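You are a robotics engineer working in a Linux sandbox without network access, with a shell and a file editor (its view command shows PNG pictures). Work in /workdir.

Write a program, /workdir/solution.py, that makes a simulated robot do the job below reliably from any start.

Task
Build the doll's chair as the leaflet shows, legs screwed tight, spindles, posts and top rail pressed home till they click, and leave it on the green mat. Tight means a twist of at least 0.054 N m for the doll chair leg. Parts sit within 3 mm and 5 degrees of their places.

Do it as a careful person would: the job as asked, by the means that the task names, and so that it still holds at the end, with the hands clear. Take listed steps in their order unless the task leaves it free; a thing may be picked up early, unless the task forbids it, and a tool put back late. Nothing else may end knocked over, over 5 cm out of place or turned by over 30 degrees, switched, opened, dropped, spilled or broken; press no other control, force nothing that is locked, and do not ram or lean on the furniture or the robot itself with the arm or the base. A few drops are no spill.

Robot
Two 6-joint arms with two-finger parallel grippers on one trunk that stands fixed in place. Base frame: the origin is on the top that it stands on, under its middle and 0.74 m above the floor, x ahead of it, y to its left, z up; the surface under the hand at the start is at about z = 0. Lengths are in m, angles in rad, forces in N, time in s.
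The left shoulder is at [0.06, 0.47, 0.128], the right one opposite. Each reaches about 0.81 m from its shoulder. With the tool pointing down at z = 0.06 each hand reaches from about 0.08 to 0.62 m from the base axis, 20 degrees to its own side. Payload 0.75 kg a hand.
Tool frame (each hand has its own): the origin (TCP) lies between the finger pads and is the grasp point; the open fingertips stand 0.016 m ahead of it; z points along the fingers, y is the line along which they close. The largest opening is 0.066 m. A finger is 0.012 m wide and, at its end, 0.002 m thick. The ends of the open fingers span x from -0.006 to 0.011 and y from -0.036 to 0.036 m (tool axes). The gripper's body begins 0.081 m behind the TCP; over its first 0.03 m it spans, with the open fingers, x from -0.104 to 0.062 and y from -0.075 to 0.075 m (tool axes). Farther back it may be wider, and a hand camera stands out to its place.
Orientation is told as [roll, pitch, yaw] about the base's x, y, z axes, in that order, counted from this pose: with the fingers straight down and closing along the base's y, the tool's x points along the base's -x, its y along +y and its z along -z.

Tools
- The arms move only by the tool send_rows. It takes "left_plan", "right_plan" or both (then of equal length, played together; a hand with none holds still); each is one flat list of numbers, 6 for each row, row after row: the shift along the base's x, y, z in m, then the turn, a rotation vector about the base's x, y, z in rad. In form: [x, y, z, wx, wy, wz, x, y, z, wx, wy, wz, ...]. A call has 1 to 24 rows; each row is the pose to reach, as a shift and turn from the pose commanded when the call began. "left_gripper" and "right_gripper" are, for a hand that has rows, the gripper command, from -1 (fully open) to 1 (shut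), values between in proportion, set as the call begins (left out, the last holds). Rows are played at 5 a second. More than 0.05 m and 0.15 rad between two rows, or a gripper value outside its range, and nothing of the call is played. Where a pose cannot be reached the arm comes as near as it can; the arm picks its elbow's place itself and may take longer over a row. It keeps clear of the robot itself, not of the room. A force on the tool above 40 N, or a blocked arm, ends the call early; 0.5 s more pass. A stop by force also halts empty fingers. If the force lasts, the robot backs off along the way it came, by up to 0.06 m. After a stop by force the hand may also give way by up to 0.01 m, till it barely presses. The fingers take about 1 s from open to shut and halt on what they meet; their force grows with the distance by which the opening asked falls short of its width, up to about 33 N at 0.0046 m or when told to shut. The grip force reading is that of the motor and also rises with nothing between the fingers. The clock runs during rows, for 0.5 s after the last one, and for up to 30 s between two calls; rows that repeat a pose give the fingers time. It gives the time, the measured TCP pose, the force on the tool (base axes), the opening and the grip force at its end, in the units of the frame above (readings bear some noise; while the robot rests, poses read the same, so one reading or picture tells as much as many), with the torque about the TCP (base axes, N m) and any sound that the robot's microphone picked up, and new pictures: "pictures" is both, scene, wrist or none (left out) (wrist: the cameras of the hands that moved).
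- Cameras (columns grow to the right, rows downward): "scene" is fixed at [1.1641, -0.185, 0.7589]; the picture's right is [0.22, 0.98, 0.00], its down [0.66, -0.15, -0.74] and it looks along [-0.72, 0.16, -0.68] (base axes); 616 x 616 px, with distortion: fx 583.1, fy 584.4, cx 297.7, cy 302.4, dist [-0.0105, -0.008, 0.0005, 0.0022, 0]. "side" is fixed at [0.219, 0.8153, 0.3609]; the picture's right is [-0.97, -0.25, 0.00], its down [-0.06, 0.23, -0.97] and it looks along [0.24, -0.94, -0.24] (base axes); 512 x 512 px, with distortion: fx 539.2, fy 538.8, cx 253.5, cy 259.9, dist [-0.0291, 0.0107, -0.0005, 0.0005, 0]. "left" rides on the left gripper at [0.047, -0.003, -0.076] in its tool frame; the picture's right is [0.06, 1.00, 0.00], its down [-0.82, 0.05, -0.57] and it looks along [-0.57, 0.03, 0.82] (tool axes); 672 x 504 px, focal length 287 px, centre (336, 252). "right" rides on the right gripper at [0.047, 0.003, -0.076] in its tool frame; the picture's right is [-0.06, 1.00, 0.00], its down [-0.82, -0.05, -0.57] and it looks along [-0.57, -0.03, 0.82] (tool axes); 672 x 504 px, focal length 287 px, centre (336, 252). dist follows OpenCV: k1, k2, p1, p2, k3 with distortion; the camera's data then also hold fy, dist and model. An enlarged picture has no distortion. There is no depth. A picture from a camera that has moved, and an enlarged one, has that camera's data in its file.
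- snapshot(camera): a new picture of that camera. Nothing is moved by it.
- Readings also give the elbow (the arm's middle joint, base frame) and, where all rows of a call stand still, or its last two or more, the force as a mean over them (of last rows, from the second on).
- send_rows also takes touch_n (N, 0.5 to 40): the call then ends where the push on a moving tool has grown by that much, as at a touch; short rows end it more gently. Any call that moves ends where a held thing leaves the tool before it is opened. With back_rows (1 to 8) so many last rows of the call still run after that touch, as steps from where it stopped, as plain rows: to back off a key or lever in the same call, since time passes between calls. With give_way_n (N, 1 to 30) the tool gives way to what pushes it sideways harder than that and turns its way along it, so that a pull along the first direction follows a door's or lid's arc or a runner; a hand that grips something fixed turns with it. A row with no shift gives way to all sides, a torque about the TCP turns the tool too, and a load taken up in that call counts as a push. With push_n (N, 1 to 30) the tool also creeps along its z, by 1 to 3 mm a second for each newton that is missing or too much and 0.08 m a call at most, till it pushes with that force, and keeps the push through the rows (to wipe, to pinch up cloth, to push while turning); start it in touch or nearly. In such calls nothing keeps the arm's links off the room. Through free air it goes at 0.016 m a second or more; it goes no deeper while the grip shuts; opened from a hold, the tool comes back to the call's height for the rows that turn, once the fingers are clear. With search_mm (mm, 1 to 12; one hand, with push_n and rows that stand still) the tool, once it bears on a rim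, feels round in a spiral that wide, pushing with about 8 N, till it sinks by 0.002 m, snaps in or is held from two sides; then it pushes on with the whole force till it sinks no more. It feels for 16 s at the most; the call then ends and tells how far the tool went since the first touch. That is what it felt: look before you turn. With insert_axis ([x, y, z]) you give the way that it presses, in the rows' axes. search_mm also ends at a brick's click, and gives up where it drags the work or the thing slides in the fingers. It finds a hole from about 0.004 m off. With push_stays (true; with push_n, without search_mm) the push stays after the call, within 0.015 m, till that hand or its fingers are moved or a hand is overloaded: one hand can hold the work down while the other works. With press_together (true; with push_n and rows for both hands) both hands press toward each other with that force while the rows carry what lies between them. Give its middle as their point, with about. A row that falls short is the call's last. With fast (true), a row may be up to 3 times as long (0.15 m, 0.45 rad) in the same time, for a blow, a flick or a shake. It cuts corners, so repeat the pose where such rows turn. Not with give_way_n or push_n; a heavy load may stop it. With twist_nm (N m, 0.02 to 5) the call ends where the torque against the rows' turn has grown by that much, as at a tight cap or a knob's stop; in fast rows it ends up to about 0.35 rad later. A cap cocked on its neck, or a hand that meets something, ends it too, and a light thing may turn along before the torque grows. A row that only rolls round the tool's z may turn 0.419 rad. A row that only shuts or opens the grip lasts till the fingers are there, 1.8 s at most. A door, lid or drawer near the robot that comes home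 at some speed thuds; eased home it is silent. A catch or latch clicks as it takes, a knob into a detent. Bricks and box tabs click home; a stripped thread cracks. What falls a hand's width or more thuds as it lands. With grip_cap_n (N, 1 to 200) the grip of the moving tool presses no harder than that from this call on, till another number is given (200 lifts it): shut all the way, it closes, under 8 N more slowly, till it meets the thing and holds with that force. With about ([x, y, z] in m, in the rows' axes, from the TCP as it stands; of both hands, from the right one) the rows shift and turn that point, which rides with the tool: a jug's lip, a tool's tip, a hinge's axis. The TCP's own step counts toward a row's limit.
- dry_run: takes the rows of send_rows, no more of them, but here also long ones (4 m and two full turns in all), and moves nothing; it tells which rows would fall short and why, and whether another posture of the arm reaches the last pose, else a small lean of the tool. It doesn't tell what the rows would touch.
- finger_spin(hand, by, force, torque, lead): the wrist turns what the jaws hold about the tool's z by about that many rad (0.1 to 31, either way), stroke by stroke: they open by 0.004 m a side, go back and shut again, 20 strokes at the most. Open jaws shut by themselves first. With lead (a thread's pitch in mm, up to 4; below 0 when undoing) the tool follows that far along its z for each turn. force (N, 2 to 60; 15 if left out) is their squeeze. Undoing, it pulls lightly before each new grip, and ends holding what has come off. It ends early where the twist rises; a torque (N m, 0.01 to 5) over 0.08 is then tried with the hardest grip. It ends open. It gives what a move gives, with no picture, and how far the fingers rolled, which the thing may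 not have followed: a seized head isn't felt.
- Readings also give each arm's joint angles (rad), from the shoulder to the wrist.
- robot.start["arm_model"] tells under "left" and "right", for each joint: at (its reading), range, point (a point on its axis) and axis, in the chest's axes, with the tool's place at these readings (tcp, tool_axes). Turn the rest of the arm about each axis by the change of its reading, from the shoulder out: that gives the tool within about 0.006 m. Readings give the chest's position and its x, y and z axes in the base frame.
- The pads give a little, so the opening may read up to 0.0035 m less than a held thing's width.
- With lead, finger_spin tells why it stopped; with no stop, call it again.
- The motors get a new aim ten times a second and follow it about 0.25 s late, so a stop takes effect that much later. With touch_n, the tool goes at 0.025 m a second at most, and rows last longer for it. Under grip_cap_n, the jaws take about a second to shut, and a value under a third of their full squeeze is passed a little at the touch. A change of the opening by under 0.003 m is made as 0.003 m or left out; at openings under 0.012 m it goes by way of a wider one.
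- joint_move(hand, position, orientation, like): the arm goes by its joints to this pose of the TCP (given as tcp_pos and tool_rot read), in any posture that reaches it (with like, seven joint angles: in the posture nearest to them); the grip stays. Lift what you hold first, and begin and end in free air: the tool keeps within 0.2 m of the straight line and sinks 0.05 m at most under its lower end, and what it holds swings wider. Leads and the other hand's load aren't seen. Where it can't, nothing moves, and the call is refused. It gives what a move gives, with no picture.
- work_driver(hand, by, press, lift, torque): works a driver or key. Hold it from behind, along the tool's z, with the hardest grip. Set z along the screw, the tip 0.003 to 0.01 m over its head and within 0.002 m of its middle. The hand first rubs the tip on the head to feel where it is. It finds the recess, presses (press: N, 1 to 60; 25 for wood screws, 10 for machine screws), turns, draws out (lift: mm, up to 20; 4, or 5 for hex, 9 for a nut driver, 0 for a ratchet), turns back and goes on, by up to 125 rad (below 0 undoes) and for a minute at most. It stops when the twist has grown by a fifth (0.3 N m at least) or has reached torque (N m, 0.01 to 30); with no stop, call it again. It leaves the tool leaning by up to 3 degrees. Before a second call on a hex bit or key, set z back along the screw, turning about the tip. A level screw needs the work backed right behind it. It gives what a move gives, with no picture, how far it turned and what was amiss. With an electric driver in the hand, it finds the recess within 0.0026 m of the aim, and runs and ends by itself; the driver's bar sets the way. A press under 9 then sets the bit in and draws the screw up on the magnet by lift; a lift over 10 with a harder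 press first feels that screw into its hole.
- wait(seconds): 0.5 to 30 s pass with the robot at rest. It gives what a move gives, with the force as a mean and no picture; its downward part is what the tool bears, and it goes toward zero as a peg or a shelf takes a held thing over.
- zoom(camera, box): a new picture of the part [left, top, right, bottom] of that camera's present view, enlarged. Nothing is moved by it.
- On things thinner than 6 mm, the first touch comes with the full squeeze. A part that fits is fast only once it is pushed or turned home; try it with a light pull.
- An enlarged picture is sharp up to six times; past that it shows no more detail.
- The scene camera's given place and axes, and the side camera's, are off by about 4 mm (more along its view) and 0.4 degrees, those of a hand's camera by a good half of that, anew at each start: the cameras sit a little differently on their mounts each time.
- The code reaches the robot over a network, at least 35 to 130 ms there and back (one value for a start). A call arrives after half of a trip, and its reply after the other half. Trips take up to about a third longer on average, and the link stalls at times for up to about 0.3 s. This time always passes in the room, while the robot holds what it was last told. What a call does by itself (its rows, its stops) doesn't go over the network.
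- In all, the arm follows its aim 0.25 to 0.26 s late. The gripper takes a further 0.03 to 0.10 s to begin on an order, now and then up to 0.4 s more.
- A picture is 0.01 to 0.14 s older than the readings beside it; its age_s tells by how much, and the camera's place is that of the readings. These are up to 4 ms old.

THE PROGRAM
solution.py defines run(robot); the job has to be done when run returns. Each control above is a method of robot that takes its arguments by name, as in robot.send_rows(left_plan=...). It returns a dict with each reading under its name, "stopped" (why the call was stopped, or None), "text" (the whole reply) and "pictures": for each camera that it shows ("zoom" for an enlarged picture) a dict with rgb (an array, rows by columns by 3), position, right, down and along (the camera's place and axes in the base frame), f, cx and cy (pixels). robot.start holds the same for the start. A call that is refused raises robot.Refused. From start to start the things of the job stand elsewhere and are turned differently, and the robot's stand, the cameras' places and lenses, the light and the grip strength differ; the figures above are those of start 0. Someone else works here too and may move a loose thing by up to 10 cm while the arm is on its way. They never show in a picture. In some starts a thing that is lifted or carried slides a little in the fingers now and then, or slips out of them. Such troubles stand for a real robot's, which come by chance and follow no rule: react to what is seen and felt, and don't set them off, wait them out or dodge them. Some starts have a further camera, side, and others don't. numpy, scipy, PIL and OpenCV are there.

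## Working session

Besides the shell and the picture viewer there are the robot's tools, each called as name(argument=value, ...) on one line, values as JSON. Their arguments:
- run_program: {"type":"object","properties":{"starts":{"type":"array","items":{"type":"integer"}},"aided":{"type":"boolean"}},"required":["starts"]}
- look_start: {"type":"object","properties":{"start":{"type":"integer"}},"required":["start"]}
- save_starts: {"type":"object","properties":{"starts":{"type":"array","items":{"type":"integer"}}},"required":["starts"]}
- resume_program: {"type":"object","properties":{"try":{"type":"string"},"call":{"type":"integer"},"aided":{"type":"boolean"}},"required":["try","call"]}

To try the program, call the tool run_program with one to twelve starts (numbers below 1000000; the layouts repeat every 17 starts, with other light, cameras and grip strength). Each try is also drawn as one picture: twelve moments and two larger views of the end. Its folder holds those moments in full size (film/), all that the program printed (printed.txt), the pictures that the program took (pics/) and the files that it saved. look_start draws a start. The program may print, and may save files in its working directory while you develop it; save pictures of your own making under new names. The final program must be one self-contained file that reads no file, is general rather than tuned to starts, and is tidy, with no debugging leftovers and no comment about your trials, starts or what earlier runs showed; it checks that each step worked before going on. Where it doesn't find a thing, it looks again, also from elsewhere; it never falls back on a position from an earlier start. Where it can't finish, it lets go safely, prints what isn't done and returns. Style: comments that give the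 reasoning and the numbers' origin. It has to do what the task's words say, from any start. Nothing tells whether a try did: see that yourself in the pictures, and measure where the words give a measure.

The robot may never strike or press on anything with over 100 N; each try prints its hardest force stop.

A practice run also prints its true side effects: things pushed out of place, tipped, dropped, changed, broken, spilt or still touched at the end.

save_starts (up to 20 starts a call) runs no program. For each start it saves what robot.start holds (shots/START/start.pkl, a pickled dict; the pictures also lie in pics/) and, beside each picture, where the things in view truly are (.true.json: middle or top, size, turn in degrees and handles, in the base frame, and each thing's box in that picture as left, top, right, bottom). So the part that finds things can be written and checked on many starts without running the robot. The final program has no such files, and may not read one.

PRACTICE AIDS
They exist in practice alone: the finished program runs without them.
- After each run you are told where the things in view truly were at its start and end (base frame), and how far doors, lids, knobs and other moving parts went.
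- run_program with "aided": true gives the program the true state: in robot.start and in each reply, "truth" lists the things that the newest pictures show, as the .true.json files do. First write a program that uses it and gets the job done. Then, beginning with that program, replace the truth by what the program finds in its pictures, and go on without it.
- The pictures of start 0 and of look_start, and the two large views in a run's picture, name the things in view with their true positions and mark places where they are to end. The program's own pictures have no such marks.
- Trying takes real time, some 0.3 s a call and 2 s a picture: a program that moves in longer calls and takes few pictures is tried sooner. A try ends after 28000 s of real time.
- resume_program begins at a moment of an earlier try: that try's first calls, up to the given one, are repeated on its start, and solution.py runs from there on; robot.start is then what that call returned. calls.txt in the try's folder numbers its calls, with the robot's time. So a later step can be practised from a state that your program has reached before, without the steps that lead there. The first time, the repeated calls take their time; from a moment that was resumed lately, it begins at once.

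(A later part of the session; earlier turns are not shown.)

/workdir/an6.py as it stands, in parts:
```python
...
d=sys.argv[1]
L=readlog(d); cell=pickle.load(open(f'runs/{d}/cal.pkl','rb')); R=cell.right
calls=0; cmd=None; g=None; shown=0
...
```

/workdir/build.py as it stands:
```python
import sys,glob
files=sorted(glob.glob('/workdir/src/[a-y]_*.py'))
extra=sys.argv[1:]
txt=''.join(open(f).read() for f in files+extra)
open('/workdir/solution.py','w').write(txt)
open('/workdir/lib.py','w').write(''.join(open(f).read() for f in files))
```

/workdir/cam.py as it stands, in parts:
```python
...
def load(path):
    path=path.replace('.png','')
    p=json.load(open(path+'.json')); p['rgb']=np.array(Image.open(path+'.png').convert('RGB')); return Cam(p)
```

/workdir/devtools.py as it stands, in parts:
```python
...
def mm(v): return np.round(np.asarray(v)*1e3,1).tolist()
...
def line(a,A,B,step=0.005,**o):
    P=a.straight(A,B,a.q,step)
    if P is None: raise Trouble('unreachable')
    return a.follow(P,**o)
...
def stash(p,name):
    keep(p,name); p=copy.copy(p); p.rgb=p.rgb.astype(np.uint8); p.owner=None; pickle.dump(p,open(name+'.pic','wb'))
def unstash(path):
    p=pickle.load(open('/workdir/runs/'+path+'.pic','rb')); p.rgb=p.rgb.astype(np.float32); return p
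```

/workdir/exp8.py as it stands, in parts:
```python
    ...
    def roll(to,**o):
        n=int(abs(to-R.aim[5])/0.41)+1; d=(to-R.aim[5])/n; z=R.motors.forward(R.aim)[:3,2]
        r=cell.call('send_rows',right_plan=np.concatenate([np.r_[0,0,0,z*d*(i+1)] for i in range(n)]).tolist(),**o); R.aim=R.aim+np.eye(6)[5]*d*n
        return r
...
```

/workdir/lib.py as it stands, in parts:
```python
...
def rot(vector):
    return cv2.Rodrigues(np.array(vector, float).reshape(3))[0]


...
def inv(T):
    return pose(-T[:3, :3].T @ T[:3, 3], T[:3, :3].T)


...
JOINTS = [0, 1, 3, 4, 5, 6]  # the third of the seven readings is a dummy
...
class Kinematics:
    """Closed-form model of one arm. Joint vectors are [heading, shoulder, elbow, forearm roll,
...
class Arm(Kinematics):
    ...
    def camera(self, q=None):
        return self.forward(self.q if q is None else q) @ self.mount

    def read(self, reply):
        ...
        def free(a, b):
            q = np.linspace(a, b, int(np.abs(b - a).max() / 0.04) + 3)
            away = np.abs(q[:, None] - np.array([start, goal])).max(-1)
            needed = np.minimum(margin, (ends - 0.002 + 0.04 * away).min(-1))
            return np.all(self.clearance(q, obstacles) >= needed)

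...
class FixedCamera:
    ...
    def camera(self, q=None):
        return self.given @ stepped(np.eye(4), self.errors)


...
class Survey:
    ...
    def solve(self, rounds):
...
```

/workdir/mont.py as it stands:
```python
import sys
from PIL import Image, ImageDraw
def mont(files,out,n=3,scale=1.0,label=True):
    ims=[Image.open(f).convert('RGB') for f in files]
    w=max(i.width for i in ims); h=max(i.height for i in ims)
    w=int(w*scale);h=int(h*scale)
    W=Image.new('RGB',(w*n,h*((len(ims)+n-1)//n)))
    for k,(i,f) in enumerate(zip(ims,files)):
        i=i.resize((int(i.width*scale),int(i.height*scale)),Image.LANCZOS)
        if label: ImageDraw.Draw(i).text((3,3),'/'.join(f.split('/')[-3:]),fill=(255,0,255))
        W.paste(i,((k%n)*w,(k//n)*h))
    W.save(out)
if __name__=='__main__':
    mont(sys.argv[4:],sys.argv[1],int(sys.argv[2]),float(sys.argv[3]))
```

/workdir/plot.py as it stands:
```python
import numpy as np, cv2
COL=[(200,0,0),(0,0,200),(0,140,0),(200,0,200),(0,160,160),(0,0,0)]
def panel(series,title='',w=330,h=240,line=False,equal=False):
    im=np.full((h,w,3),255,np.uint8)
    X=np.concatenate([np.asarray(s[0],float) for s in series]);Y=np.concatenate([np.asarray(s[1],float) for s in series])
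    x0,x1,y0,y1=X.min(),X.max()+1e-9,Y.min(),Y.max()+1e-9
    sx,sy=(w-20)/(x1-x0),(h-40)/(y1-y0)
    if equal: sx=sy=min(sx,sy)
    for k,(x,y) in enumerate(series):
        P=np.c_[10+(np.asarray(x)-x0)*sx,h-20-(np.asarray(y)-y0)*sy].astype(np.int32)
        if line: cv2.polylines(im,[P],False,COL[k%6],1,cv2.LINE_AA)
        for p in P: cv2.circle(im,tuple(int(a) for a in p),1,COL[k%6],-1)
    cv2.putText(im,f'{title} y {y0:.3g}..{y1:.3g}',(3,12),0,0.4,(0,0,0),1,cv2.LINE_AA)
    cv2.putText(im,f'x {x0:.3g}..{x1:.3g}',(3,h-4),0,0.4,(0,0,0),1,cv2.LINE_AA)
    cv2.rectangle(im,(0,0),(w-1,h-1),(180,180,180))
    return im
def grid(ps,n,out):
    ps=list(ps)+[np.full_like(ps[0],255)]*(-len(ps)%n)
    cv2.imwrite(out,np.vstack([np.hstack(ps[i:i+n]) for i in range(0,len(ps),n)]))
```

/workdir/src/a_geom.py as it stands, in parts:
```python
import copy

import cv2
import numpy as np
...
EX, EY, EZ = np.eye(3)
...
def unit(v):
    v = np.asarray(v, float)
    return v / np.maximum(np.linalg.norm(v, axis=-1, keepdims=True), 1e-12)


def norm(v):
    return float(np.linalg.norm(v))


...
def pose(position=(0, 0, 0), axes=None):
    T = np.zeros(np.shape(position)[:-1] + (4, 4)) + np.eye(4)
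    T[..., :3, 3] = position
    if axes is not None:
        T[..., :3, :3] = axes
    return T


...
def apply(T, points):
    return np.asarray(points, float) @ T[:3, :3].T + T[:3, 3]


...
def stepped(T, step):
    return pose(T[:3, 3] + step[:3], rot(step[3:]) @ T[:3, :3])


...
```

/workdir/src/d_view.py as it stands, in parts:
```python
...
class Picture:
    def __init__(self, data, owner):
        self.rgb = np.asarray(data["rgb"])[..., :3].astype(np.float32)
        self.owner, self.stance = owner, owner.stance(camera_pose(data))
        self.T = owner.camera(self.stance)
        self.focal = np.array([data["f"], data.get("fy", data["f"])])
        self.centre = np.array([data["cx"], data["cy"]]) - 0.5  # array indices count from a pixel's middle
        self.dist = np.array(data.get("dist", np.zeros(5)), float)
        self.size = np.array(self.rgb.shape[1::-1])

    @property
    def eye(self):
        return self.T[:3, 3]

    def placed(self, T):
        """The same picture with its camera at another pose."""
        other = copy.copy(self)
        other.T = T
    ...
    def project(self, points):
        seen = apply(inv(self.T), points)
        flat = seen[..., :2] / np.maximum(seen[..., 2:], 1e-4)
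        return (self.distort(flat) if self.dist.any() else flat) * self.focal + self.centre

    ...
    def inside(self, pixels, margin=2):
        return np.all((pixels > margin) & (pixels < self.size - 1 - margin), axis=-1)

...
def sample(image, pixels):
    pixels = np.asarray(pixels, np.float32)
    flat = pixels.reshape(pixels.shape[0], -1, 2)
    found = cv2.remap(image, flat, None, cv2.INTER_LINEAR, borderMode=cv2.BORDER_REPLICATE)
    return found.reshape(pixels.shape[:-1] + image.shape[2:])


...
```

View /workdir/view/a.png

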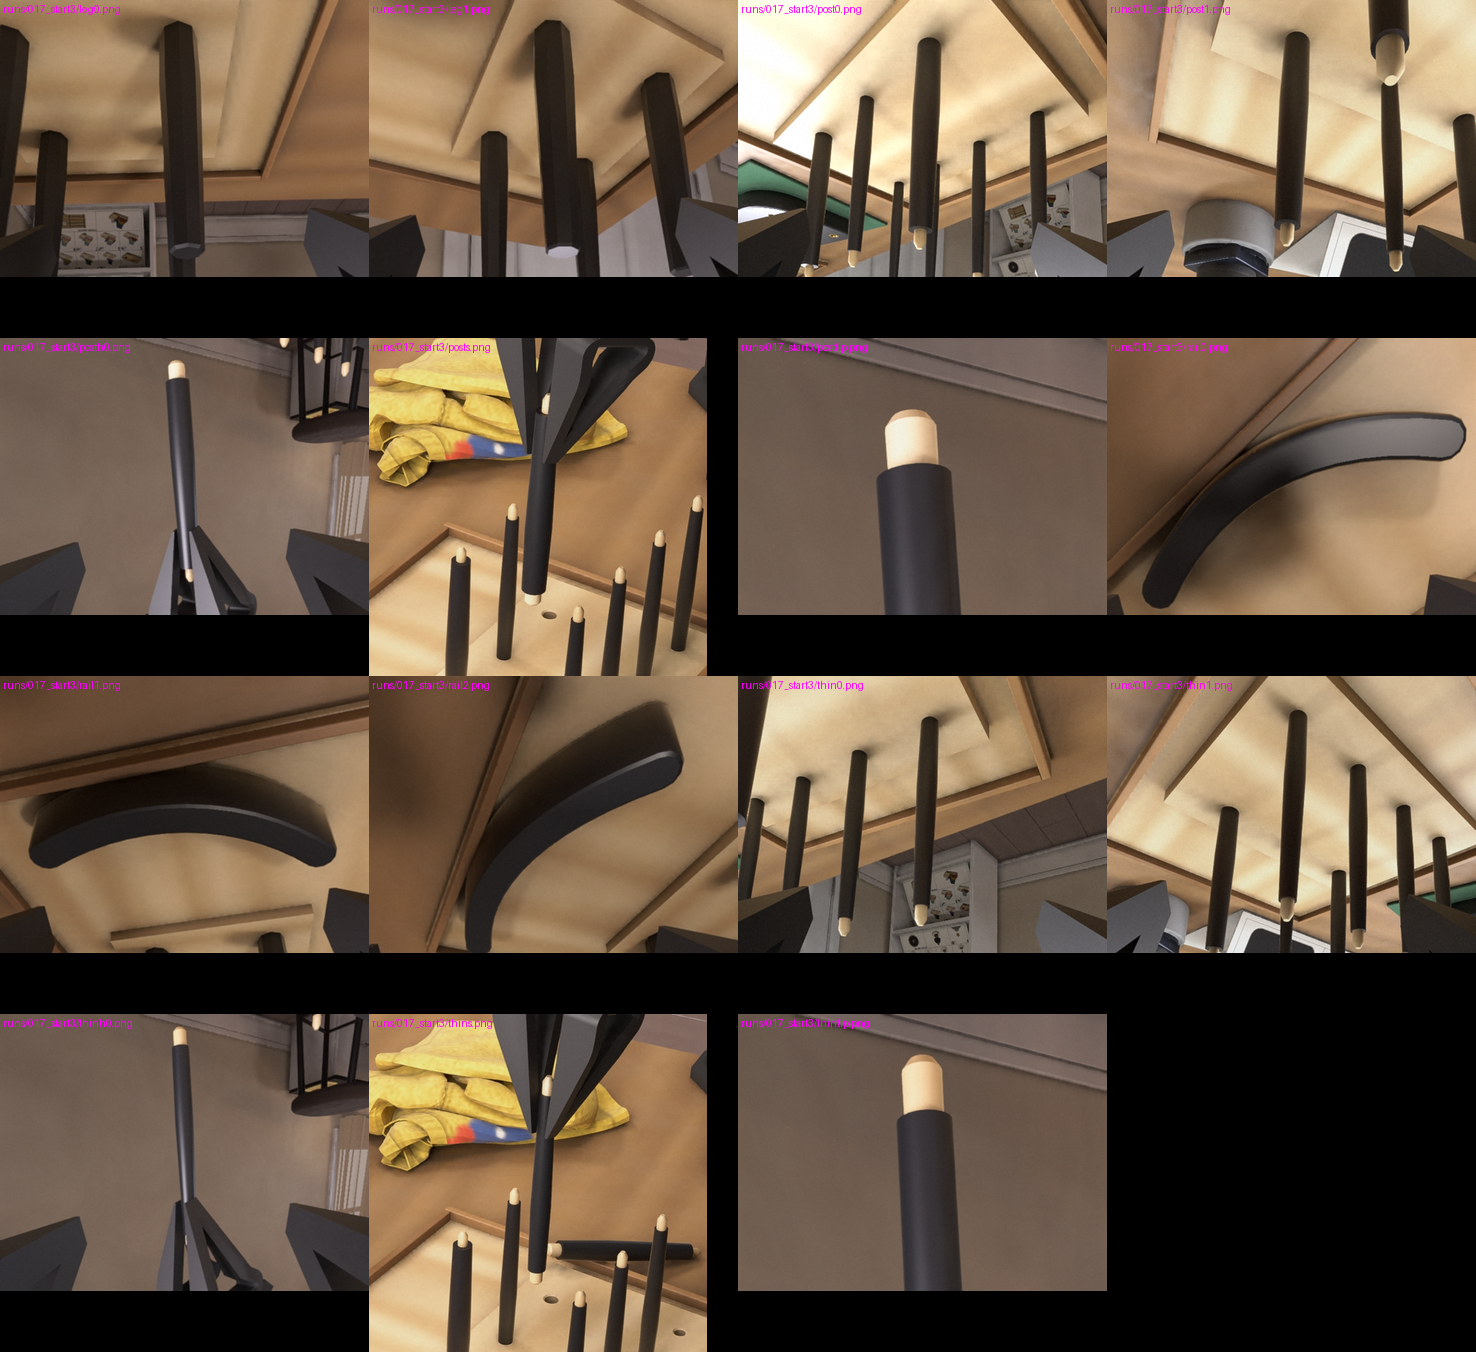

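```bash
cd /workdir; cat > src/d_wfit.py <<'E'


# ---------------------------------------------------------------- outline fitting
# A shape is a list of convex solids, each its corner points and its tone (-1 dark, 1 light).

def outline(picture, solids, blockers, count=220):
    """Points on the visible outline of solids, their outward normals in the picture and tones."""
    hulls = []
    for corners, _ in solids:
        pixels = picture.project(corners)
        order = cv2.convexHull(pixels.astype(np.float32), returnPoints=False)[:, 0]
        sides = np.roll(pixels[order], -1, axis=0) - pixels[order]
        hulls.append((corners[order], pixels[order], unit(sides[:, ::-1] * [1, -1]), np.linalg.norm(sides, axis=1)))
    spacing = max(sum(hull[3].sum() for hull in hulls) / count, 2.0)
    depths = [norm(corners.mean(0) - picture.eye) for corners, _ in solids]
    found = []
    for i, (corners, _, normals, lengths) in enumerate(hulls):
        run = np.r_[0, np.cumsum(lengths)]
        at = np.arange(spacing / 2, run[-1], spacing)
        side = np.searchsorted(run, at) - 1
        share = ((at - run[side]) / lengths[side])[:, None]
        points = corners[side] * (1 - share) + np.roll(corners, -1, axis=0)[side] * share
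        pixels = picture.project(points)
        seen = picture.inside(pixels)
        for j, (_, rim, outward, _) in enumerate(hulls):
            if j != i and (solids[j][1] == solids[i][1] or depths[j] < depths[i]):
                seen &= (((pixels + normals[side])[:, None] - rim) * outward).sum(-1).max(1) > 0
        found.append(np.c_[points, normals[side], np.full(len(at), solids[i][1])][seen])
    found = np.vstack(found)
    found = found[in_sight(picture.eye, found[:, :3], blockers)]
    return found[:, :3], found[:, 3:5], found[:, 5]


def in_sight(eye, points, blockers):
    """Which points no ball (rows of x, y, z, radius) hides from the eye."""
    centres, radii = blockers[:, :3] - eye, blockers[:, 3]
    outside = np.linalg.norm(centres, axis=1) > radii + 0.004  # a hand's camera sits inside its own ball
    centres, radii = centres[outside], radii[outside]
    along = np.clip(unit(points - eye) @ centres.T, 0, np.linalg.norm(points - eye, axis=1)[:, None])
    square = (centres * centres).sum(1) - 2 * along * (unit(points - eye) @ centres.T) + along ** 2
    return np.all(square > radii ** 2, axis=1)


def edges_across(picture, pixels, normals, tones, reach, keep=5):
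    """Offsets (pixels) and strengths (0 to 1) of the clearest edges along each normal."""
    steps = np.arange(-reach - 1.0, reach + 2)
    shade = sample(picture.shade, pixels[:, None] + normals[:, None] * steps[:, None])
    slope = shade[:, 2:] - shade[:, :-2]
    size = np.linalg.norm(slope, axis=2) / np.sqrt(3)
    before, here, after = size[:, :-2], size[:, 1:-1], size[:, 2:]
    # A dark part is mostly darker than its ground, but gloss can turn that round.
    expected = slope[:, 1:-1].sum(2) * tones[:, None] < 0
    strength = (here >= before) * (here > after) * here ** 2 / (here ** 2 + 0.1 ** 2) * np.where(expected, 1, 0.4)
    offsets = steps[2:-2] + np.clip(0.5 * (after - before) / np.maximum(2 * here - before - after, 1e-6), -1, 1)
    best = np.argsort(-strength, axis=1)[:, :keep]
    return np.take_along_axis(offsets, best, 1), np.take_along_axis(strength, best, 1)


def freedoms(T, shifts=(), spins=(), about=None):
    """Columns of shift and turn by which a pose may be off: one standard deviation each."""
    lever = T[:3, 3] - (T[:3, 3] if about is None else about)
    return np.array([np.r_[s, 0, 0, 0] for s in shifts] + [np.r_[np.cross(w, lever), w] for w in spins]).T


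def fit_shape(shape, T, free, pictures):
    """The pose near T at which the shape's outline lies best on the edges of the pictures, and for
    each picture the share of the outline that found an edge."""
    draw, x = np.random.default_rng(0), np.zeros(free.shape[1])
    for stage in range(3):
        now = stepped(T, free @ x)
        solids, parts = [(apply(now, corners), tone) for corners, tone in shape], []
        for index, picture in enumerate(pictures):
            points, normals, tones = outline(picture, solids, picture.blockers)
            if len(points) < 12:
                continue
            pixels = picture.project(points)
            moves = free[:3].T[:, None] + np.cross(free[3:].T[:, None], points - now[:3, 3])
            slopes = ((picture.project(points + 0.01 * moves) - pixels) * normals).sum(-1).T * 100
            spread = np.linalg.norm(slopes, axis=1).max()
            reach = int(6 + (2.5, 0.4, 0)[stage] * spread)
            parts.append((slopes, *edges_across(picture, pixels, normals, tones, reach),
                          np.full(len(points), max(1.5, (0.3, 0.08, 0)[stage] * spread)), np.full(len(points), index)))
        if not parts:
            return T, np.zeros(len(pictures))
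        slopes, offsets, strengths, widths, source = (np.concatenate(column) for column in zip(*parts))

        def support(trials, width):
            gaps = offsets - ((trials - x) @ slopes.T)[..., None]
            return strengths * np.exp(-0.5 * (gaps / width[:, None]) ** 2)

        def best(trials, width, count):
            score = support(trials, width).max(-1).sum(-1) - 0.5 * (trials ** 2).sum(1)
            return trials[np.argsort(-score)[:count]]

        trials = x + (1.1, 0.15, 0)[stage] * draw.normal(size=((900, 100, 1)[stage], len(x)))
        trials = best(np.vstack([x, trials]), widths, 14)
        for share in np.linspace(0, 1, 10):
            width = widths ** (1 - share) * 0.8 ** share
            weights = support(trials, width)
            weights *= weights == weights.max(-1, keepdims=True)
            weights /= width[:, None] ** 2
            normal = np.einsum("ni,tn,nj->tij", slopes, weights.sum(-1), slopes, optimize=True) + np.eye(len(x))
            trials = x + np.linalg.solve(normal, ((weights * offsets).sum(-1) @ slopes - x)[..., None])[..., 0]
        trials = best(trials, np.full(len(widths), 1.2), 1)
        hits = support(trials, np.full(len(widths), 2.0))[0].max(-1)
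        x = trials[0]
    return stepped(T, free @ x), np.array([hits[source == i].sum() / max((source == i).sum(), 1) for i in range(len(pictures))])
E
python3 - <<'E'
s=open('/workdir/src/d_view.py').read()
s=s.replace('''        self.size = np.array(self.rgb.shape[1::-1])

''','''        self.size = np.array(self.rgb.shape[1::-1])
        self.blockers = np.zeros((0, 4))  # balls of the arms, which hide what is behind them

    @functools.cached_property
    def shade(self):
        """Logarithm of the colours: an edge then reads alike in light and in shadow."""
        return np.log(cv2.GaussianBlur(self.rgb, (0, 0), 1.0) + 40)

''')
open('/workdir/src/d_view.py','w').write(s)
s=open('/workdir/src/a_geom.py').read()
open('/workdir/src/a_geom.py','w').write(s.replace('import copy\n','import copy\nimport functools\n'))
E
cat >> devtools.py <<'E'
def overlay(p,shape,T,col=(255,0,255),im=None):
    im=p.rgb[...,::-1].astype(np.uint8).copy() if im is None else im
    pts,_,_=outline(p,[(apply(T,c),t) for c,t in shape],p.blockers)
    for u in p.project(pts): cv2.circle(im,(int(round(u[0]*16)),int(round(u[1]*16))),16,col,-1,cv2.LINE_AA,4)
    return im
E
sed -i "s/p.rgb=p.rgb.astype(np.float32); return p/p.rgb=p.rgb.astype(np.float32); p.blockers=getattr(p,'blockers',np.zeros((0,4))); return p/; s/p.owner=None; pickle/p.owner=None; p.__dict__.pop('shade',0); pickle/" devtools.py
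python3 build.py; cat > t2.py <<'E'
from devtools import *
from plot import *
import time
np.set_printoptions(precision=1,suppress=True,linewidth=220)
def rod(profile,tone,n=20):
    return (np.array([[r*np.cos(a),r*np.sin(a),z] for z,r in profile for a in np.linspace(0,2*np.pi,n,endpoint=False)])*1e-3,tone)
S=dict(leg=[rod([(7,9.5),(27,10.6),(132,7.8)],-1)],post=[rod([(9,6),(45,7.5),(114,5.5)],-1),rod([(114,3),(120,3),(124,1)],1)],thin=[rod([(9,4.3),(45,5.5),(114,3.8)],-1),rod([(114,3),(120,3),(124,1)],1)])
pos=dict(leg=[.637,-.259,.008],post=[.175,.175,.007],thin=[.237,.241,.007])
rows=[]
for n in S:
    P=[unstash(f'017_start3/{n}{i}') for i in (0,1)]; T=pose(pos[n]); t=time.time()
    F,q=fit_shape(S[n],T,freedoms(T,[EX*.005,EY*.005],[EX*.01,EY*.01]),P); print(n,mm(F[:3,3]),mm(F[:3,2]),q.round(2).tolist(),time.time()-t)
    for p in P:
        z=np.arange(-0.004,0.136,0.0001); w=np.arange(-.014,.014,.0001); side=unit(np.cross(F[:3,2],p.eye-F[:3,3]))
        G=F[:3,3]+z[None,:,None]*F[:3,2]+w[:,None,None]*side
        im=sample(p.rgb,p.project(G)); rows.append(cv2.resize(im[30:-30,:,::-1].astype(np.uint8),None,fx=1,fy=0.7))
        g=np.diff(sample(p.shade,p.project(G)).sum(2),axis=0)
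        print('  r',[(round(z[i]*1e3),round(float((np.argmax(g[140:,i])+140-np.argmin(g[:140,i]))*0.05),1)) for i in range(140,1350,70)])
for n in ('post','thin'):
    P=[unstash(f'017_start3/{n}{i}') for i in ('h0','tip','s')]; T=pose([.36,.08,.27-.107]); t=time.time()
    sh=S[n]+[rod([(0,3),(2,4),(9,4)] if n=='post' else [(0,2),(2,3.2),(9,3.2)],1)]
    F,q=fit_shape(sh,T,freedoms(T,[EX*.004,EY*.004,EZ*.003],[EX*.04,EY*.04],about=np.array([.36,.08,.27])),P); print(n,mm(F[:3,3]),mm(F[:3,2]),q.round(2).tolist(),time.time()-t)
    for p in P[:2]:
        side=unit(np.cross(F[:3,2],p.eye-F[:3,3])); G=F[:3,3]+z[None,:,None]*F[:3,2]+w[:,None,None]*side
        im=sample(p.rgb,p.project(G)); rows.append(cv2.resize(im[30:-30,:,::-1].astype(np.uint8),None,fx=1,fy=0.7))
        g=np.linalg.norm(np.diff(sample(p.shade,p.project(G)),axis=0),axis=2)
        print('  r',[(round(z[i]*1e3),round(float((np.argmax(g[160:225,i])+160-55-np.argmax(g[55:120,i]))*0.05),1)) for i in (range(40,1350,70) if p is P[0] else range(40,200,10))])
im=np.vstack([rows[i] for i in (0,2,4,6,7,8,9)])
for k in range(0,136,2): cv2.line(im,(40+k*10,0),(40+k*10,im.shape[0] if k%10==0 else 10),(0,255,0),1)
cv2.imwrite('view/a.png',im)
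E
rm -f view/a.png; python3 t2.py
```

```text
leg [638.4, -258.0, 8.0] [3.7, 4.1, 1000.0] [0.59, 0.5] 0.11996650695800781
  r [(10, 7.6), (17, 7.8), (24, 9.3), (31, 9.5), (38, 9.5), (45, 9.1), (52, 10.1), (59, 10.1), (66, 9.8), (73, 8.1), (80, 9.2), (87, 9.4), (94, 9.3), (101, 8.9), (108, 8.8), (115, 8.6), (122, 8.3), (129, 8.2)]
  r [(10, 9.6), (17, 9.7), (24, 9.9), (31, 10.0), (38, 9.8), (45, 9.6), (52, 9.4), (59, 9.2), (66, 8.9), (73, 8.8), (80, 8.7), (87, 11.4), (94, 10.9), (101, 8.8), (108, 8.7), (115, 8.4), (122, 8.4), (129, 8.4)]
post [176.5, 175.7, 7.0] [2.0, -2.5, 1000.0] [0.8, 0.79] 0.11233830451965332
  r [(10, 6.6), (17, 6.5), (24, 6.8), (31, 6.7), (38, 6.9), (45, 7.0), (52, 7.1), (59, 7.0), (66, 6.8), (73, 6.5), (80, 7.4), (87, 7.5), (94, 11.2), (101, 11.3), (108, 7.3), (115, 11.2), (122, 11.2), (129, 11.1)]
  r [(10, 6.5), (17, 6.5), (24, 6.8), (31, 6.9), (38, 7.0), (45, 7.1), (52, 7.0), (59, 6.8), (66, 6.8), (73, 6.6), (80, 6.5), (87, 6.2), (94, 6.2), (101, 6.0), (108, 5.9), (115, 9.0), (122, 5.0), (129, 7.7)]
thin [239.0, 242.2, 7.0] [1.6, 0.6, 1000.0] [0.85, 0.85] 0.07830953598022461
  r [(10, 4.5), (17, 4.8), (24, 4.9), (31, 4.9), (38, 5.2), (45, 5.3), (52, 5.2), (59, 5.1), (66, 4.9), (73, 4.8), (80, 4.7), (87, 4.4), (94, 4.4), (101, 4.2), (108, 4.0), (115, 3.9), (122, 3.9), (129, 6.7)]
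  r [(10, 4.7), (17, 4.9), (24, 4.9), (31, 5.1), (38, 5.2), (45, 5.2), (52, 5.2), (59, 5.1), (66, 5.0), (73, 4.9), (80, 4.7), (87, 4.5), (94, 4.3), (101, 4.3), (108, 4.2), (115, 4.0), (122, 1.2), (129, 2.5)]
post [362.3, 79.8, 162.5] [-7.9, 3.2, 1000.0] [0.57, 0.45, 0.6] 0.10487151145935059
  r [(0, 3.3), (7, 4.8), (14, 6.5), (21, 6.7), (28, 6.7), (35, 7.1), (42, 7.1), (49, 7.2), (56, 7.1), (63, 5.0), (70, 4.9), (77, 5.0), (84, 4.7), (91, 5.3), (98, 6.6), (105, 5.3), (112, 2.8), (119, 2.5), (126, 4.8)]
  r [(0, 3.4), (1, 4.2), (2, 4.6), (3, 4.5), (4, 4.6), (5, 4.6), (6, 4.6), (7, 4.6), (8, 5.8), (9, 6.7), (10, 6.7), (11, 6.8), (12, 6.8), (13, 6.8), (14, 6.8), (15, 6.8)]
thin [360.4, 81.3, 163.4] [-9.0, -9.4, 999.9] [0.6, 0.42, 0.67] 0.09168767929077148
  r [(0, 2.5), (7, 3.7), (14, 4.9), (21, 4.9), (28, 5.1), (35, 5.0), (42, 5.1), (49, 5.3), (56, 5.1), (63, 5.1), (70, 3.7), (77, 3.6), (84, 3.4), (91, 3.3), (98, 7.2), (105, 4.5), (112, 5.8), (119, 3.4), (126, 4.7)]
  r [(0, 2.4), (1, 3.2), (2, 3.6), (3, 3.6), (4, 3.6), (5, 3.6), (6, 3.6), (7, 3.6), (8, 3.9), (9, 4.9), (10, 5.0), (11, 5.0), (12, 5.0), (13, 5.0), (14, 5.0), (15, 5.0)]
```

View /workdir/view/a.png

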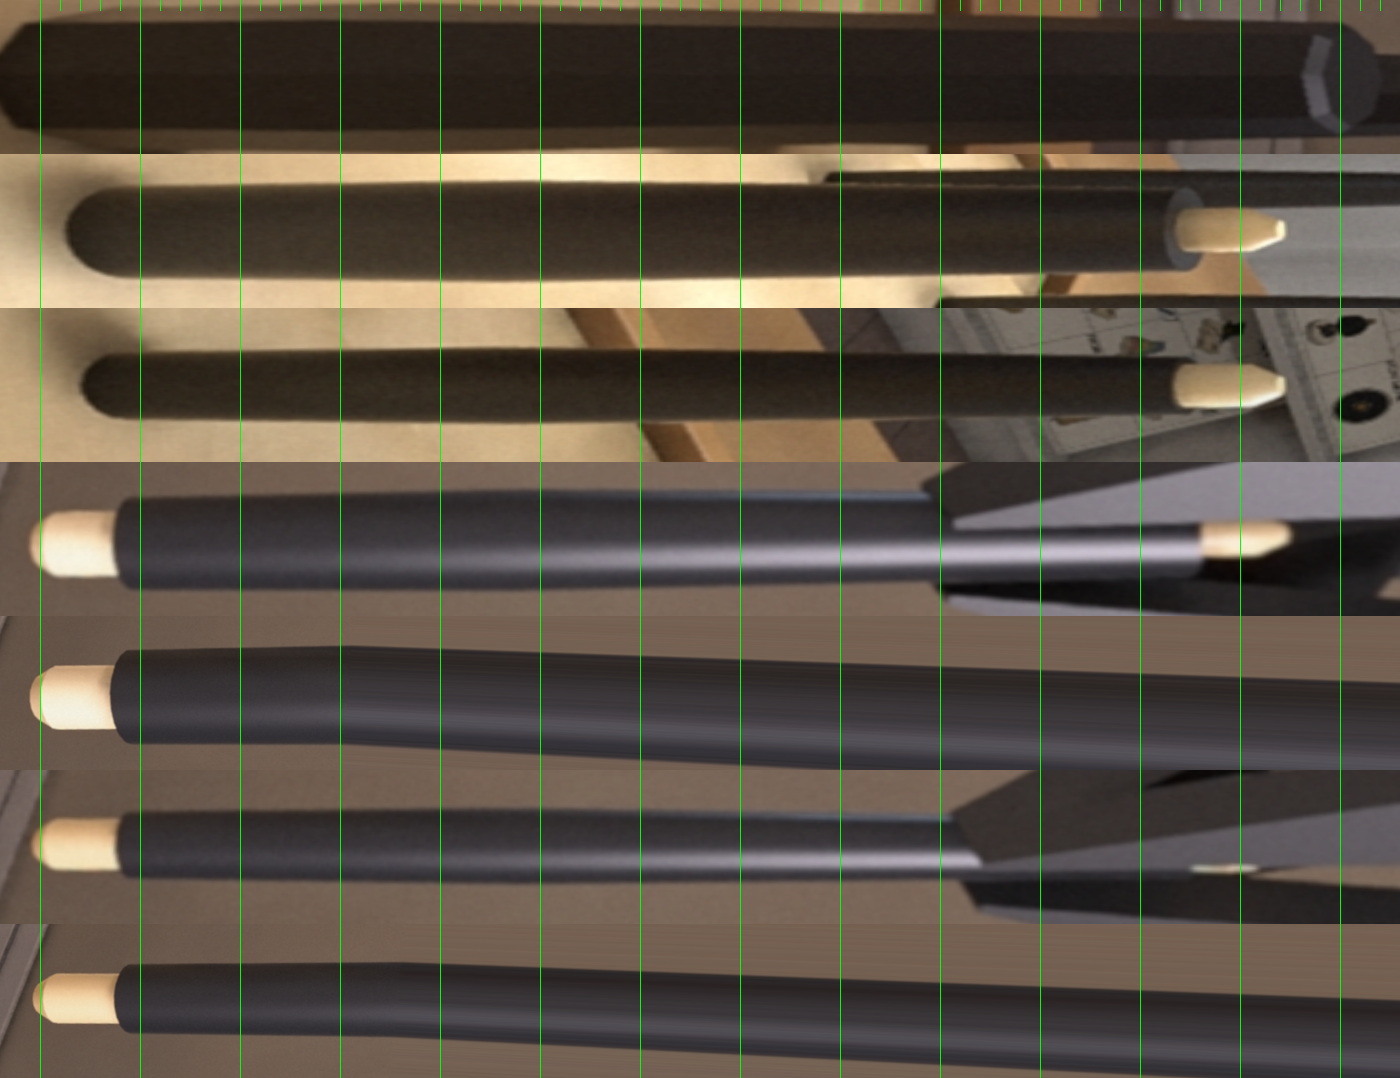

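```bash
cd /workdir
python3 - <<'E'
import json,glob
for s in (0,1,2,3,5,6,8,10,12,13,14,15,16):
    seen={}
    for f in glob.glob(f'shots/{s}/pics/*.true.json'):
        d=json.load(open(f)); d=d if isinstance(d,list) else d.get('things',d)
        for t in d:
            if not any(k in t['name'] for k in ('chair','mat','tray','spindle','post','rail','leaflet')): seen[t['name']]=(t.get('centre',t.get('top')),t.get('size'))
    print(s,seen)
E
rm -f view/a.png; python3 mont.py view/a.png 4 0.55 $(for s in 1 2 5 6 8 10 12 13 14 15 16 3; do echo shots/$s/pics/000_scene.png; done)
```

```text
0 {}
1 {}
2 {}
3 {}
5 {}
6 {}
8 {}
10 {}
12 {}
13 {}
14 {}
15 {}
16 {}
```

View /workdir/view/a.png

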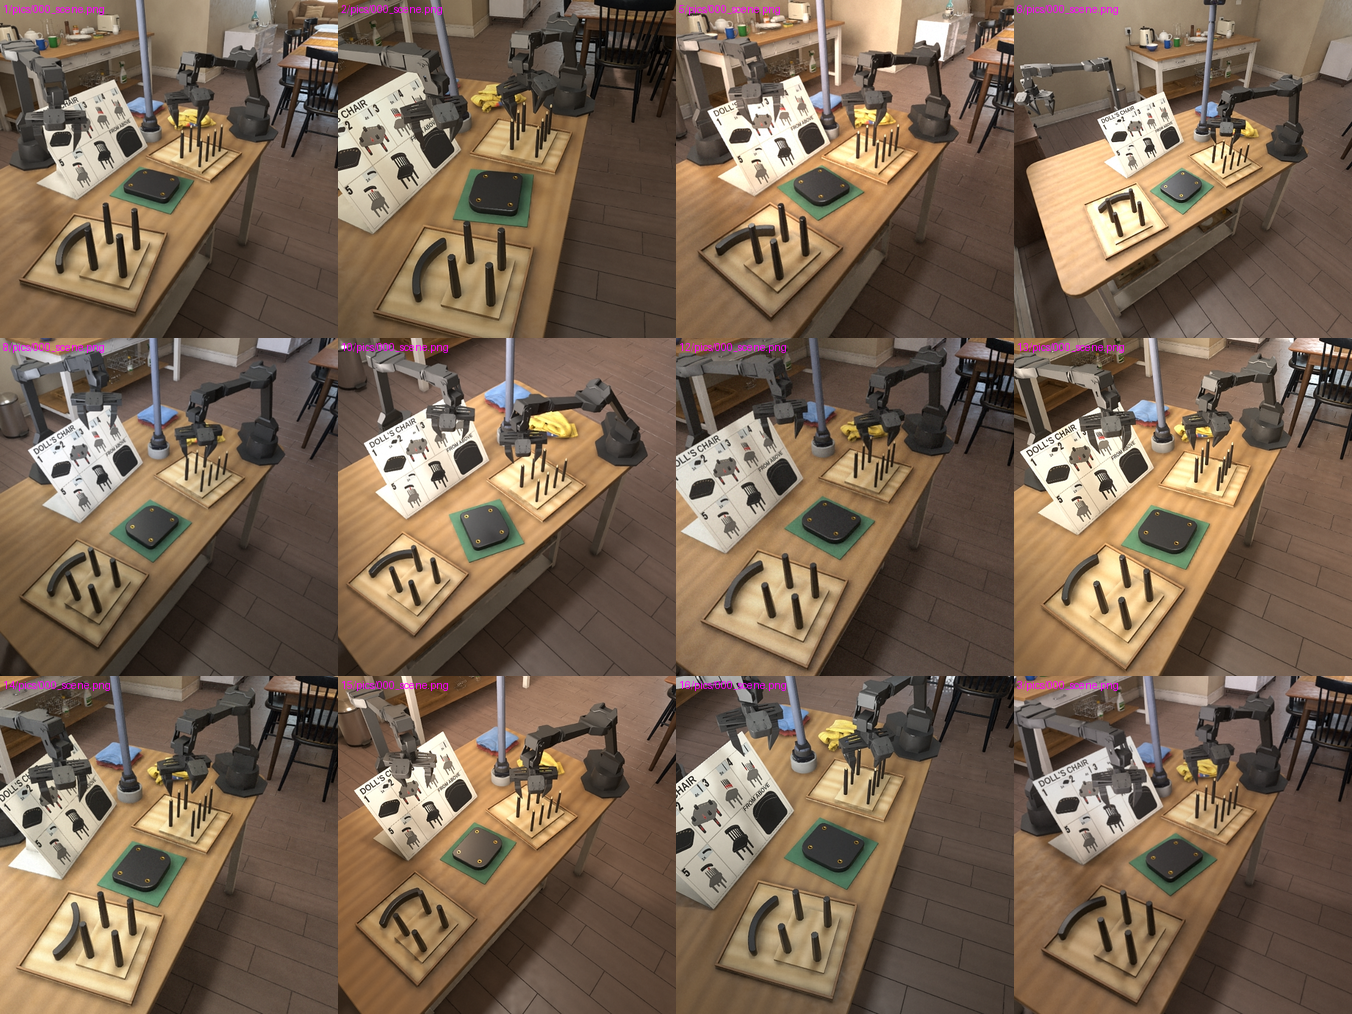

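```bash
cd /workdir; python3 - <<'E'
from devtools import *
np.set_printoptions(precision=2,suppress=True,linewidth=220)
for s in (0,1,2,3,5,6,8,10,12,13,14,15,16):
    st=pickle.load(open(f'shots/{s}/start.pkl','rb'))
    print(s,*[f"{h[0]} {np.array(st[h+'_tcp_pos'])} {np.array(st[h+'_joint angles'])[JOINTS]}" for h in('left','right')],Kinematics(st,'right').shoulder)
E
```

```text
0 l [0.34 0.08 0.21] [0.94 0.47 0.97 0.   1.72 0.94] r [ 0.33 -0.26  0.31] [ 0.67 -0.01  1.32 -0.    1.85  0.67] [ 0.06 -0.47  0.13]
1 l [0.35 0.05 0.21] [0.96 0.59 0.76 0.   1.81 0.96] r [ 0.43 -0.34  0.21] [ 0.34  0.11  1.49 -0.    1.56  0.34] [ 0.06 -0.47  0.13]
2 l [0.35 0.06 0.21] [0.96 0.55 0.82 0.   1.78 0.95] r [ 0.37 -0.19  0.21] [0.73 0.21 1.36 0.   1.59 0.73] [ 0.06 -0.47  0.13]
3 l [0.34 0.08 0.24] [0.95 0.52 0.8  0.   1.85 0.94] r [ 0.36 -0.21  0.21] [0.72 0.14 1.44 0.   1.57 0.72] [ 0.06 -0.47  0.13]
5 l [0.35 0.07 0.21] [0.95 0.52 0.89 0.   1.76 0.94] r [ 0.34 -0.25  0.25] [0.68 0.   1.5  0.   1.66 0.68] [ 0.06 -0.47  0.13]
6 l [0.34 0.1  0.21] [0.93 0.37 1.12 0.   1.67 0.92] r [ 0.29 -0.75  0.25] [-0.89  0.04  1.45 -0.    1.68 -0.89] [ 0.06 -0.47  0.13]
8 l [0.34 0.1  0.21] [0.93 0.38 1.1  0.   1.68 0.92] r [ 0.28 -0.22  0.32] [ 0.86 -0.04  1.33 -0.    1.87  0.85] [ 0.06 -0.47  0.13]
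10 l [0.35 0.04 0.21] [0.97 0.65 0.66 0.   1.85 0.97] r [ 0.3  -0.19  0.27] [0.87 0.04 1.4  0.   1.72 0.86] [ 0.06 -0.47  0.13]
12 l [0.34 0.1  0.21] [0.93 0.37 1.11 0.   1.67 0.92] r [ 0.3  -0.19  0.26] [ 0.87  0.06  1.39 -0.    1.71  0.87] [ 0.06 -0.47  0.13]
13 l [0.35 0.05 0.21] [0.97 0.6  0.74 0.   1.81 0.96] r [ 0.34 -0.24  0.25] [0.69 0.03 1.46 0.   1.67 0.68] [ 0.06 -0.47  0.13]
14 l [0.34 0.08 0.21] [0.94 0.45 1.   0.   1.71 0.93] r [ 0.34 -0.25  0.25] [ 0.68 -0.01  1.52 -0.    1.65  0.67] [ 0.06 -0.47  0.13]
15 l [0.34 0.07 0.21] [0.95 0.5  0.92 0.   1.74 0.94] r [ 0.33 -0.31  0.27] [ 0.54 -0.13  1.58  0.    1.71  0.54] [ 0.06 -0.47  0.13]
16 l [0.34 0.07 0.21] [0.95 0.49 0.93 0.   1.74 0.94] r [ 0.29 -0.21  0.31] [ 0.86  0.    1.29 -0.    1.86  0.85] [ 0.06 -0.47  0.13]
```

```bash
cd /workdir; cat > t3.py <<'E'
from devtools import *
cell=pickle.load(open('runs/009_start3/cal.pkl','rb')); cell0=pickle.load(open('runs/009_start0/cal.pkl','rb'))
# space carving of the seat's section at several heights
zs=[-0.0108,-0.0095,-0.008,0,0.008,0.0095,0.0108]
t=np.arange(-0.09,0.09,0.0002); X,Y=np.meshgrid(t,t)
P=[]
for c in (cell,cell0):
    for p,*_ in c.survey.sightings[1:]:
        p.T=p.owner.camera(p.stance); P.append((p,c.seat,(p.T[2,2])))
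P.sort(key=lambda a:-(unit(a[0].eye-a[1][:3,3])[2]))
ims=[]
for p,S,_ in (P[0],P[-1]):
    print(apply(inv(S),p.eye))
    im=sample(p.rgb,p.project(apply(S,np.stack([X,Y,X*0-0.011],-1)))); im=(255*(im/255)**0.6)[...,::-1].astype(np.uint8).copy()
    for k in range(0,900,50): cv2.line(im,(k,0),(k,900),(0,255,255) if k==450 else (120,120,0),1); cv2.line(im,(0,k),(900,k),(0,255,255) if k==450 else (120,120,0),1)
    ims.append(im)
cv2.imwrite('view/a.png',np.hstack(ims)[60:-60])
E
rm -f view/a.png; python3 t3.py
```

```text
[-0.04395316  0.06032124 -0.32580878]
[-0.2644704  -0.08889465 -0.16971861]
```

View /workdir/view/a.png

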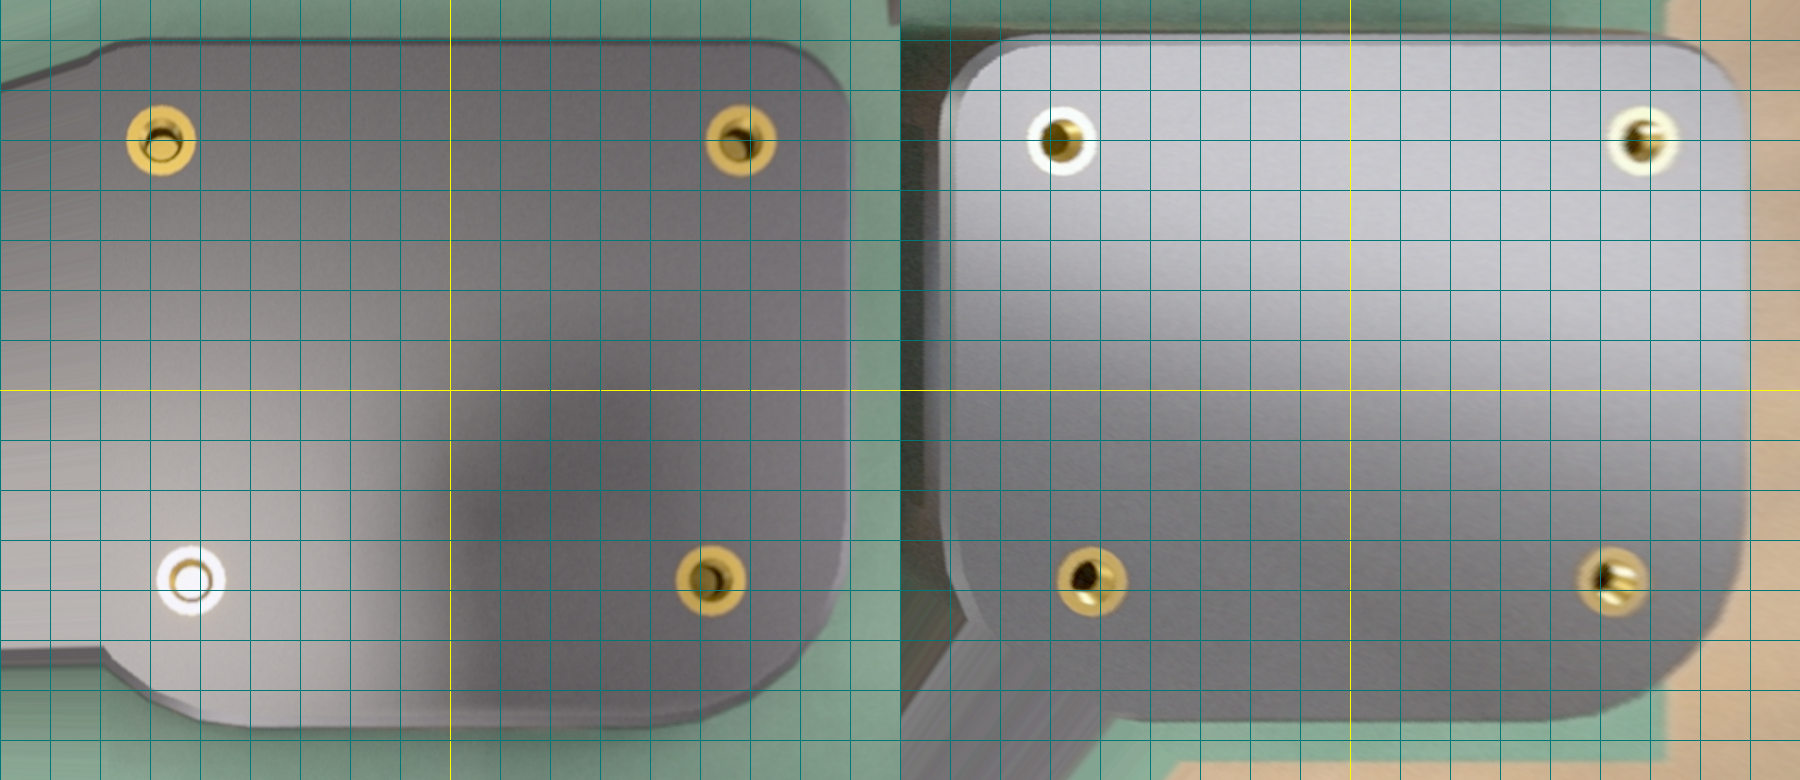

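```bash
cd /workdir; cat > t4.py <<'E'
from devtools import *
from scipy.optimize import minimize
def seat_shape(w,f,b,rf,rb,c,c2):
    pts=[]
    for z,i in ((-11,c),(-11+c,0),(11-c2,0),(11,c2)):
        for k,(sx,y,r) in enumerate(((1,b-rb,rb),(-1,b-rb,rb),(-1,-f+rf,rf),(1,-f+rf,rf))):
            for a in np.linspace(0,np.pi/2,9)+k*np.pi/2: pts.append([sx*(w-r)+(r-i)*np.cos(a),y+(r-i)*np.sin(a),z])
    return [(np.array(pts)*1e-3,-1)]
def cost(shape,P,sig):
    tot=0
    for p,T in P:
        pts,n,t=outline(p,[(apply(T,c),tt) for c,tt in shape],p.blockers)
        o,s=edges_across(p,p.project(pts),n,t,8); tot+=((s>0.08)*np.exp(-0.5*(o/sig)**2)).max(1).mean()
    return -tot/len(P)
P=[]
for d in ('009_start3','009_start0'):
    c=pickle.load(open(f'runs/{d}/cal.pkl','rb'))
    for p,*_ in c.survey.sightings[1:]:
        p.T=p.owner.camera(p.stance); p.blockers=np.zeros((0,4)); P.append((p,c.seat))
x=np.array([82,72,68,20,45,2.5,2.5])
for sig in (2,1):
    r=minimize(lambda x:cost(seat_shape(*x),P[::2],sig),x,method='Nelder-Mead',options=dict(maxfev=300,initial_simplex=np.vstack([x,x+np.diag([.5,.5,.5,2,2,.5,.5])]))); x=r.x; print(x.round(2),r.fun)
def rail_shape(R,half,t,c,n=8):
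    A=np.linspace(-half,half,n+1); out=[]
    def ring(a): 
        m=np.array([R*np.sin(a),R*np.cos(a)-R,0]); u=np.linspace(0,2*np.pi,16,endpoint=False)+a
        return np.vstack([m+np.c_[(t-i)*np.sin(u),(t-i)*np.cos(u),u*0+z] for z,i in ((-15,0),(15-c,0),(15,c))])
    return [(np.vstack([ring(a),ring(b)])*1e-3,-1) for a,b in zip(A,A[1:])]
P=[unstash(f'017_start3/rail{i}') for i in range(3)]
T=pose([.579,-.38,.021],rot(EZ*np.radians(124)))@pose([0,0.011,0]); x=np.array([120,.64,8.5,1.5])
for k in range(3):
    T,q=fit_shape(rail_shape(*x),T,freedoms(T,[EX*.004,EY*.004,EZ*.0005],[EZ*.03]),P); print(mm(T[:3,3]),q)
    def f(y): return cost(rail_shape(*y[:4]),[(p,T@pose([0,y[4]*1e-3,0])) for p in P],(4,2,1.2)[k])
    y=np.r_[x,0]; r=minimize(f,y,method='Nelder-Mead',options=dict(maxfev=300,initial_simplex=np.vstack([y,y+np.diag([5,.02,.5,.5,.5])]))); x=r.x[:4]; T=T@pose([0,r.x[4]*1e-3,0]); print(r.x.round(3),r.fun)
cv2.imwrite('view/a.png',np.hstack([overlay(p,rail_shape(*x),T) for p in P[:2]]))
E
rm -f view/a.png; time python3 t4.py
```

```text
[81.54 71.36 67.35 19.81 41.75  1.64  1.37] -0.8719511473155231
[81.46 71.3  67.4  19.58 41.95  1.52  1.35] -0.7251637569601194
[573.0, -386.9, 20.8] [0.44445655 0.49639548 0.58951212]
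[117.821   0.643   7.978   1.95   -0.603] -0.8667203376870755
[572.3, -385.5, 21.6] [0.49096516 0.54675003 0.58118776]
[ 1.18828e+02  6.36000e-01  8.15700e+00  1.97800e+00 -1.20000e-02] -0.7841708758116984
[572.3, -385.5, 21.4] [0.53659928 0.56937429 0.60180029]
[ 1.1858e+02  6.3700e-01  8.2120e+00  2.0370e+00 -3.0000e-03] -0.6569753057691274
real	0m15.606s
user	0m15.500s
sys	0m0.295s
```

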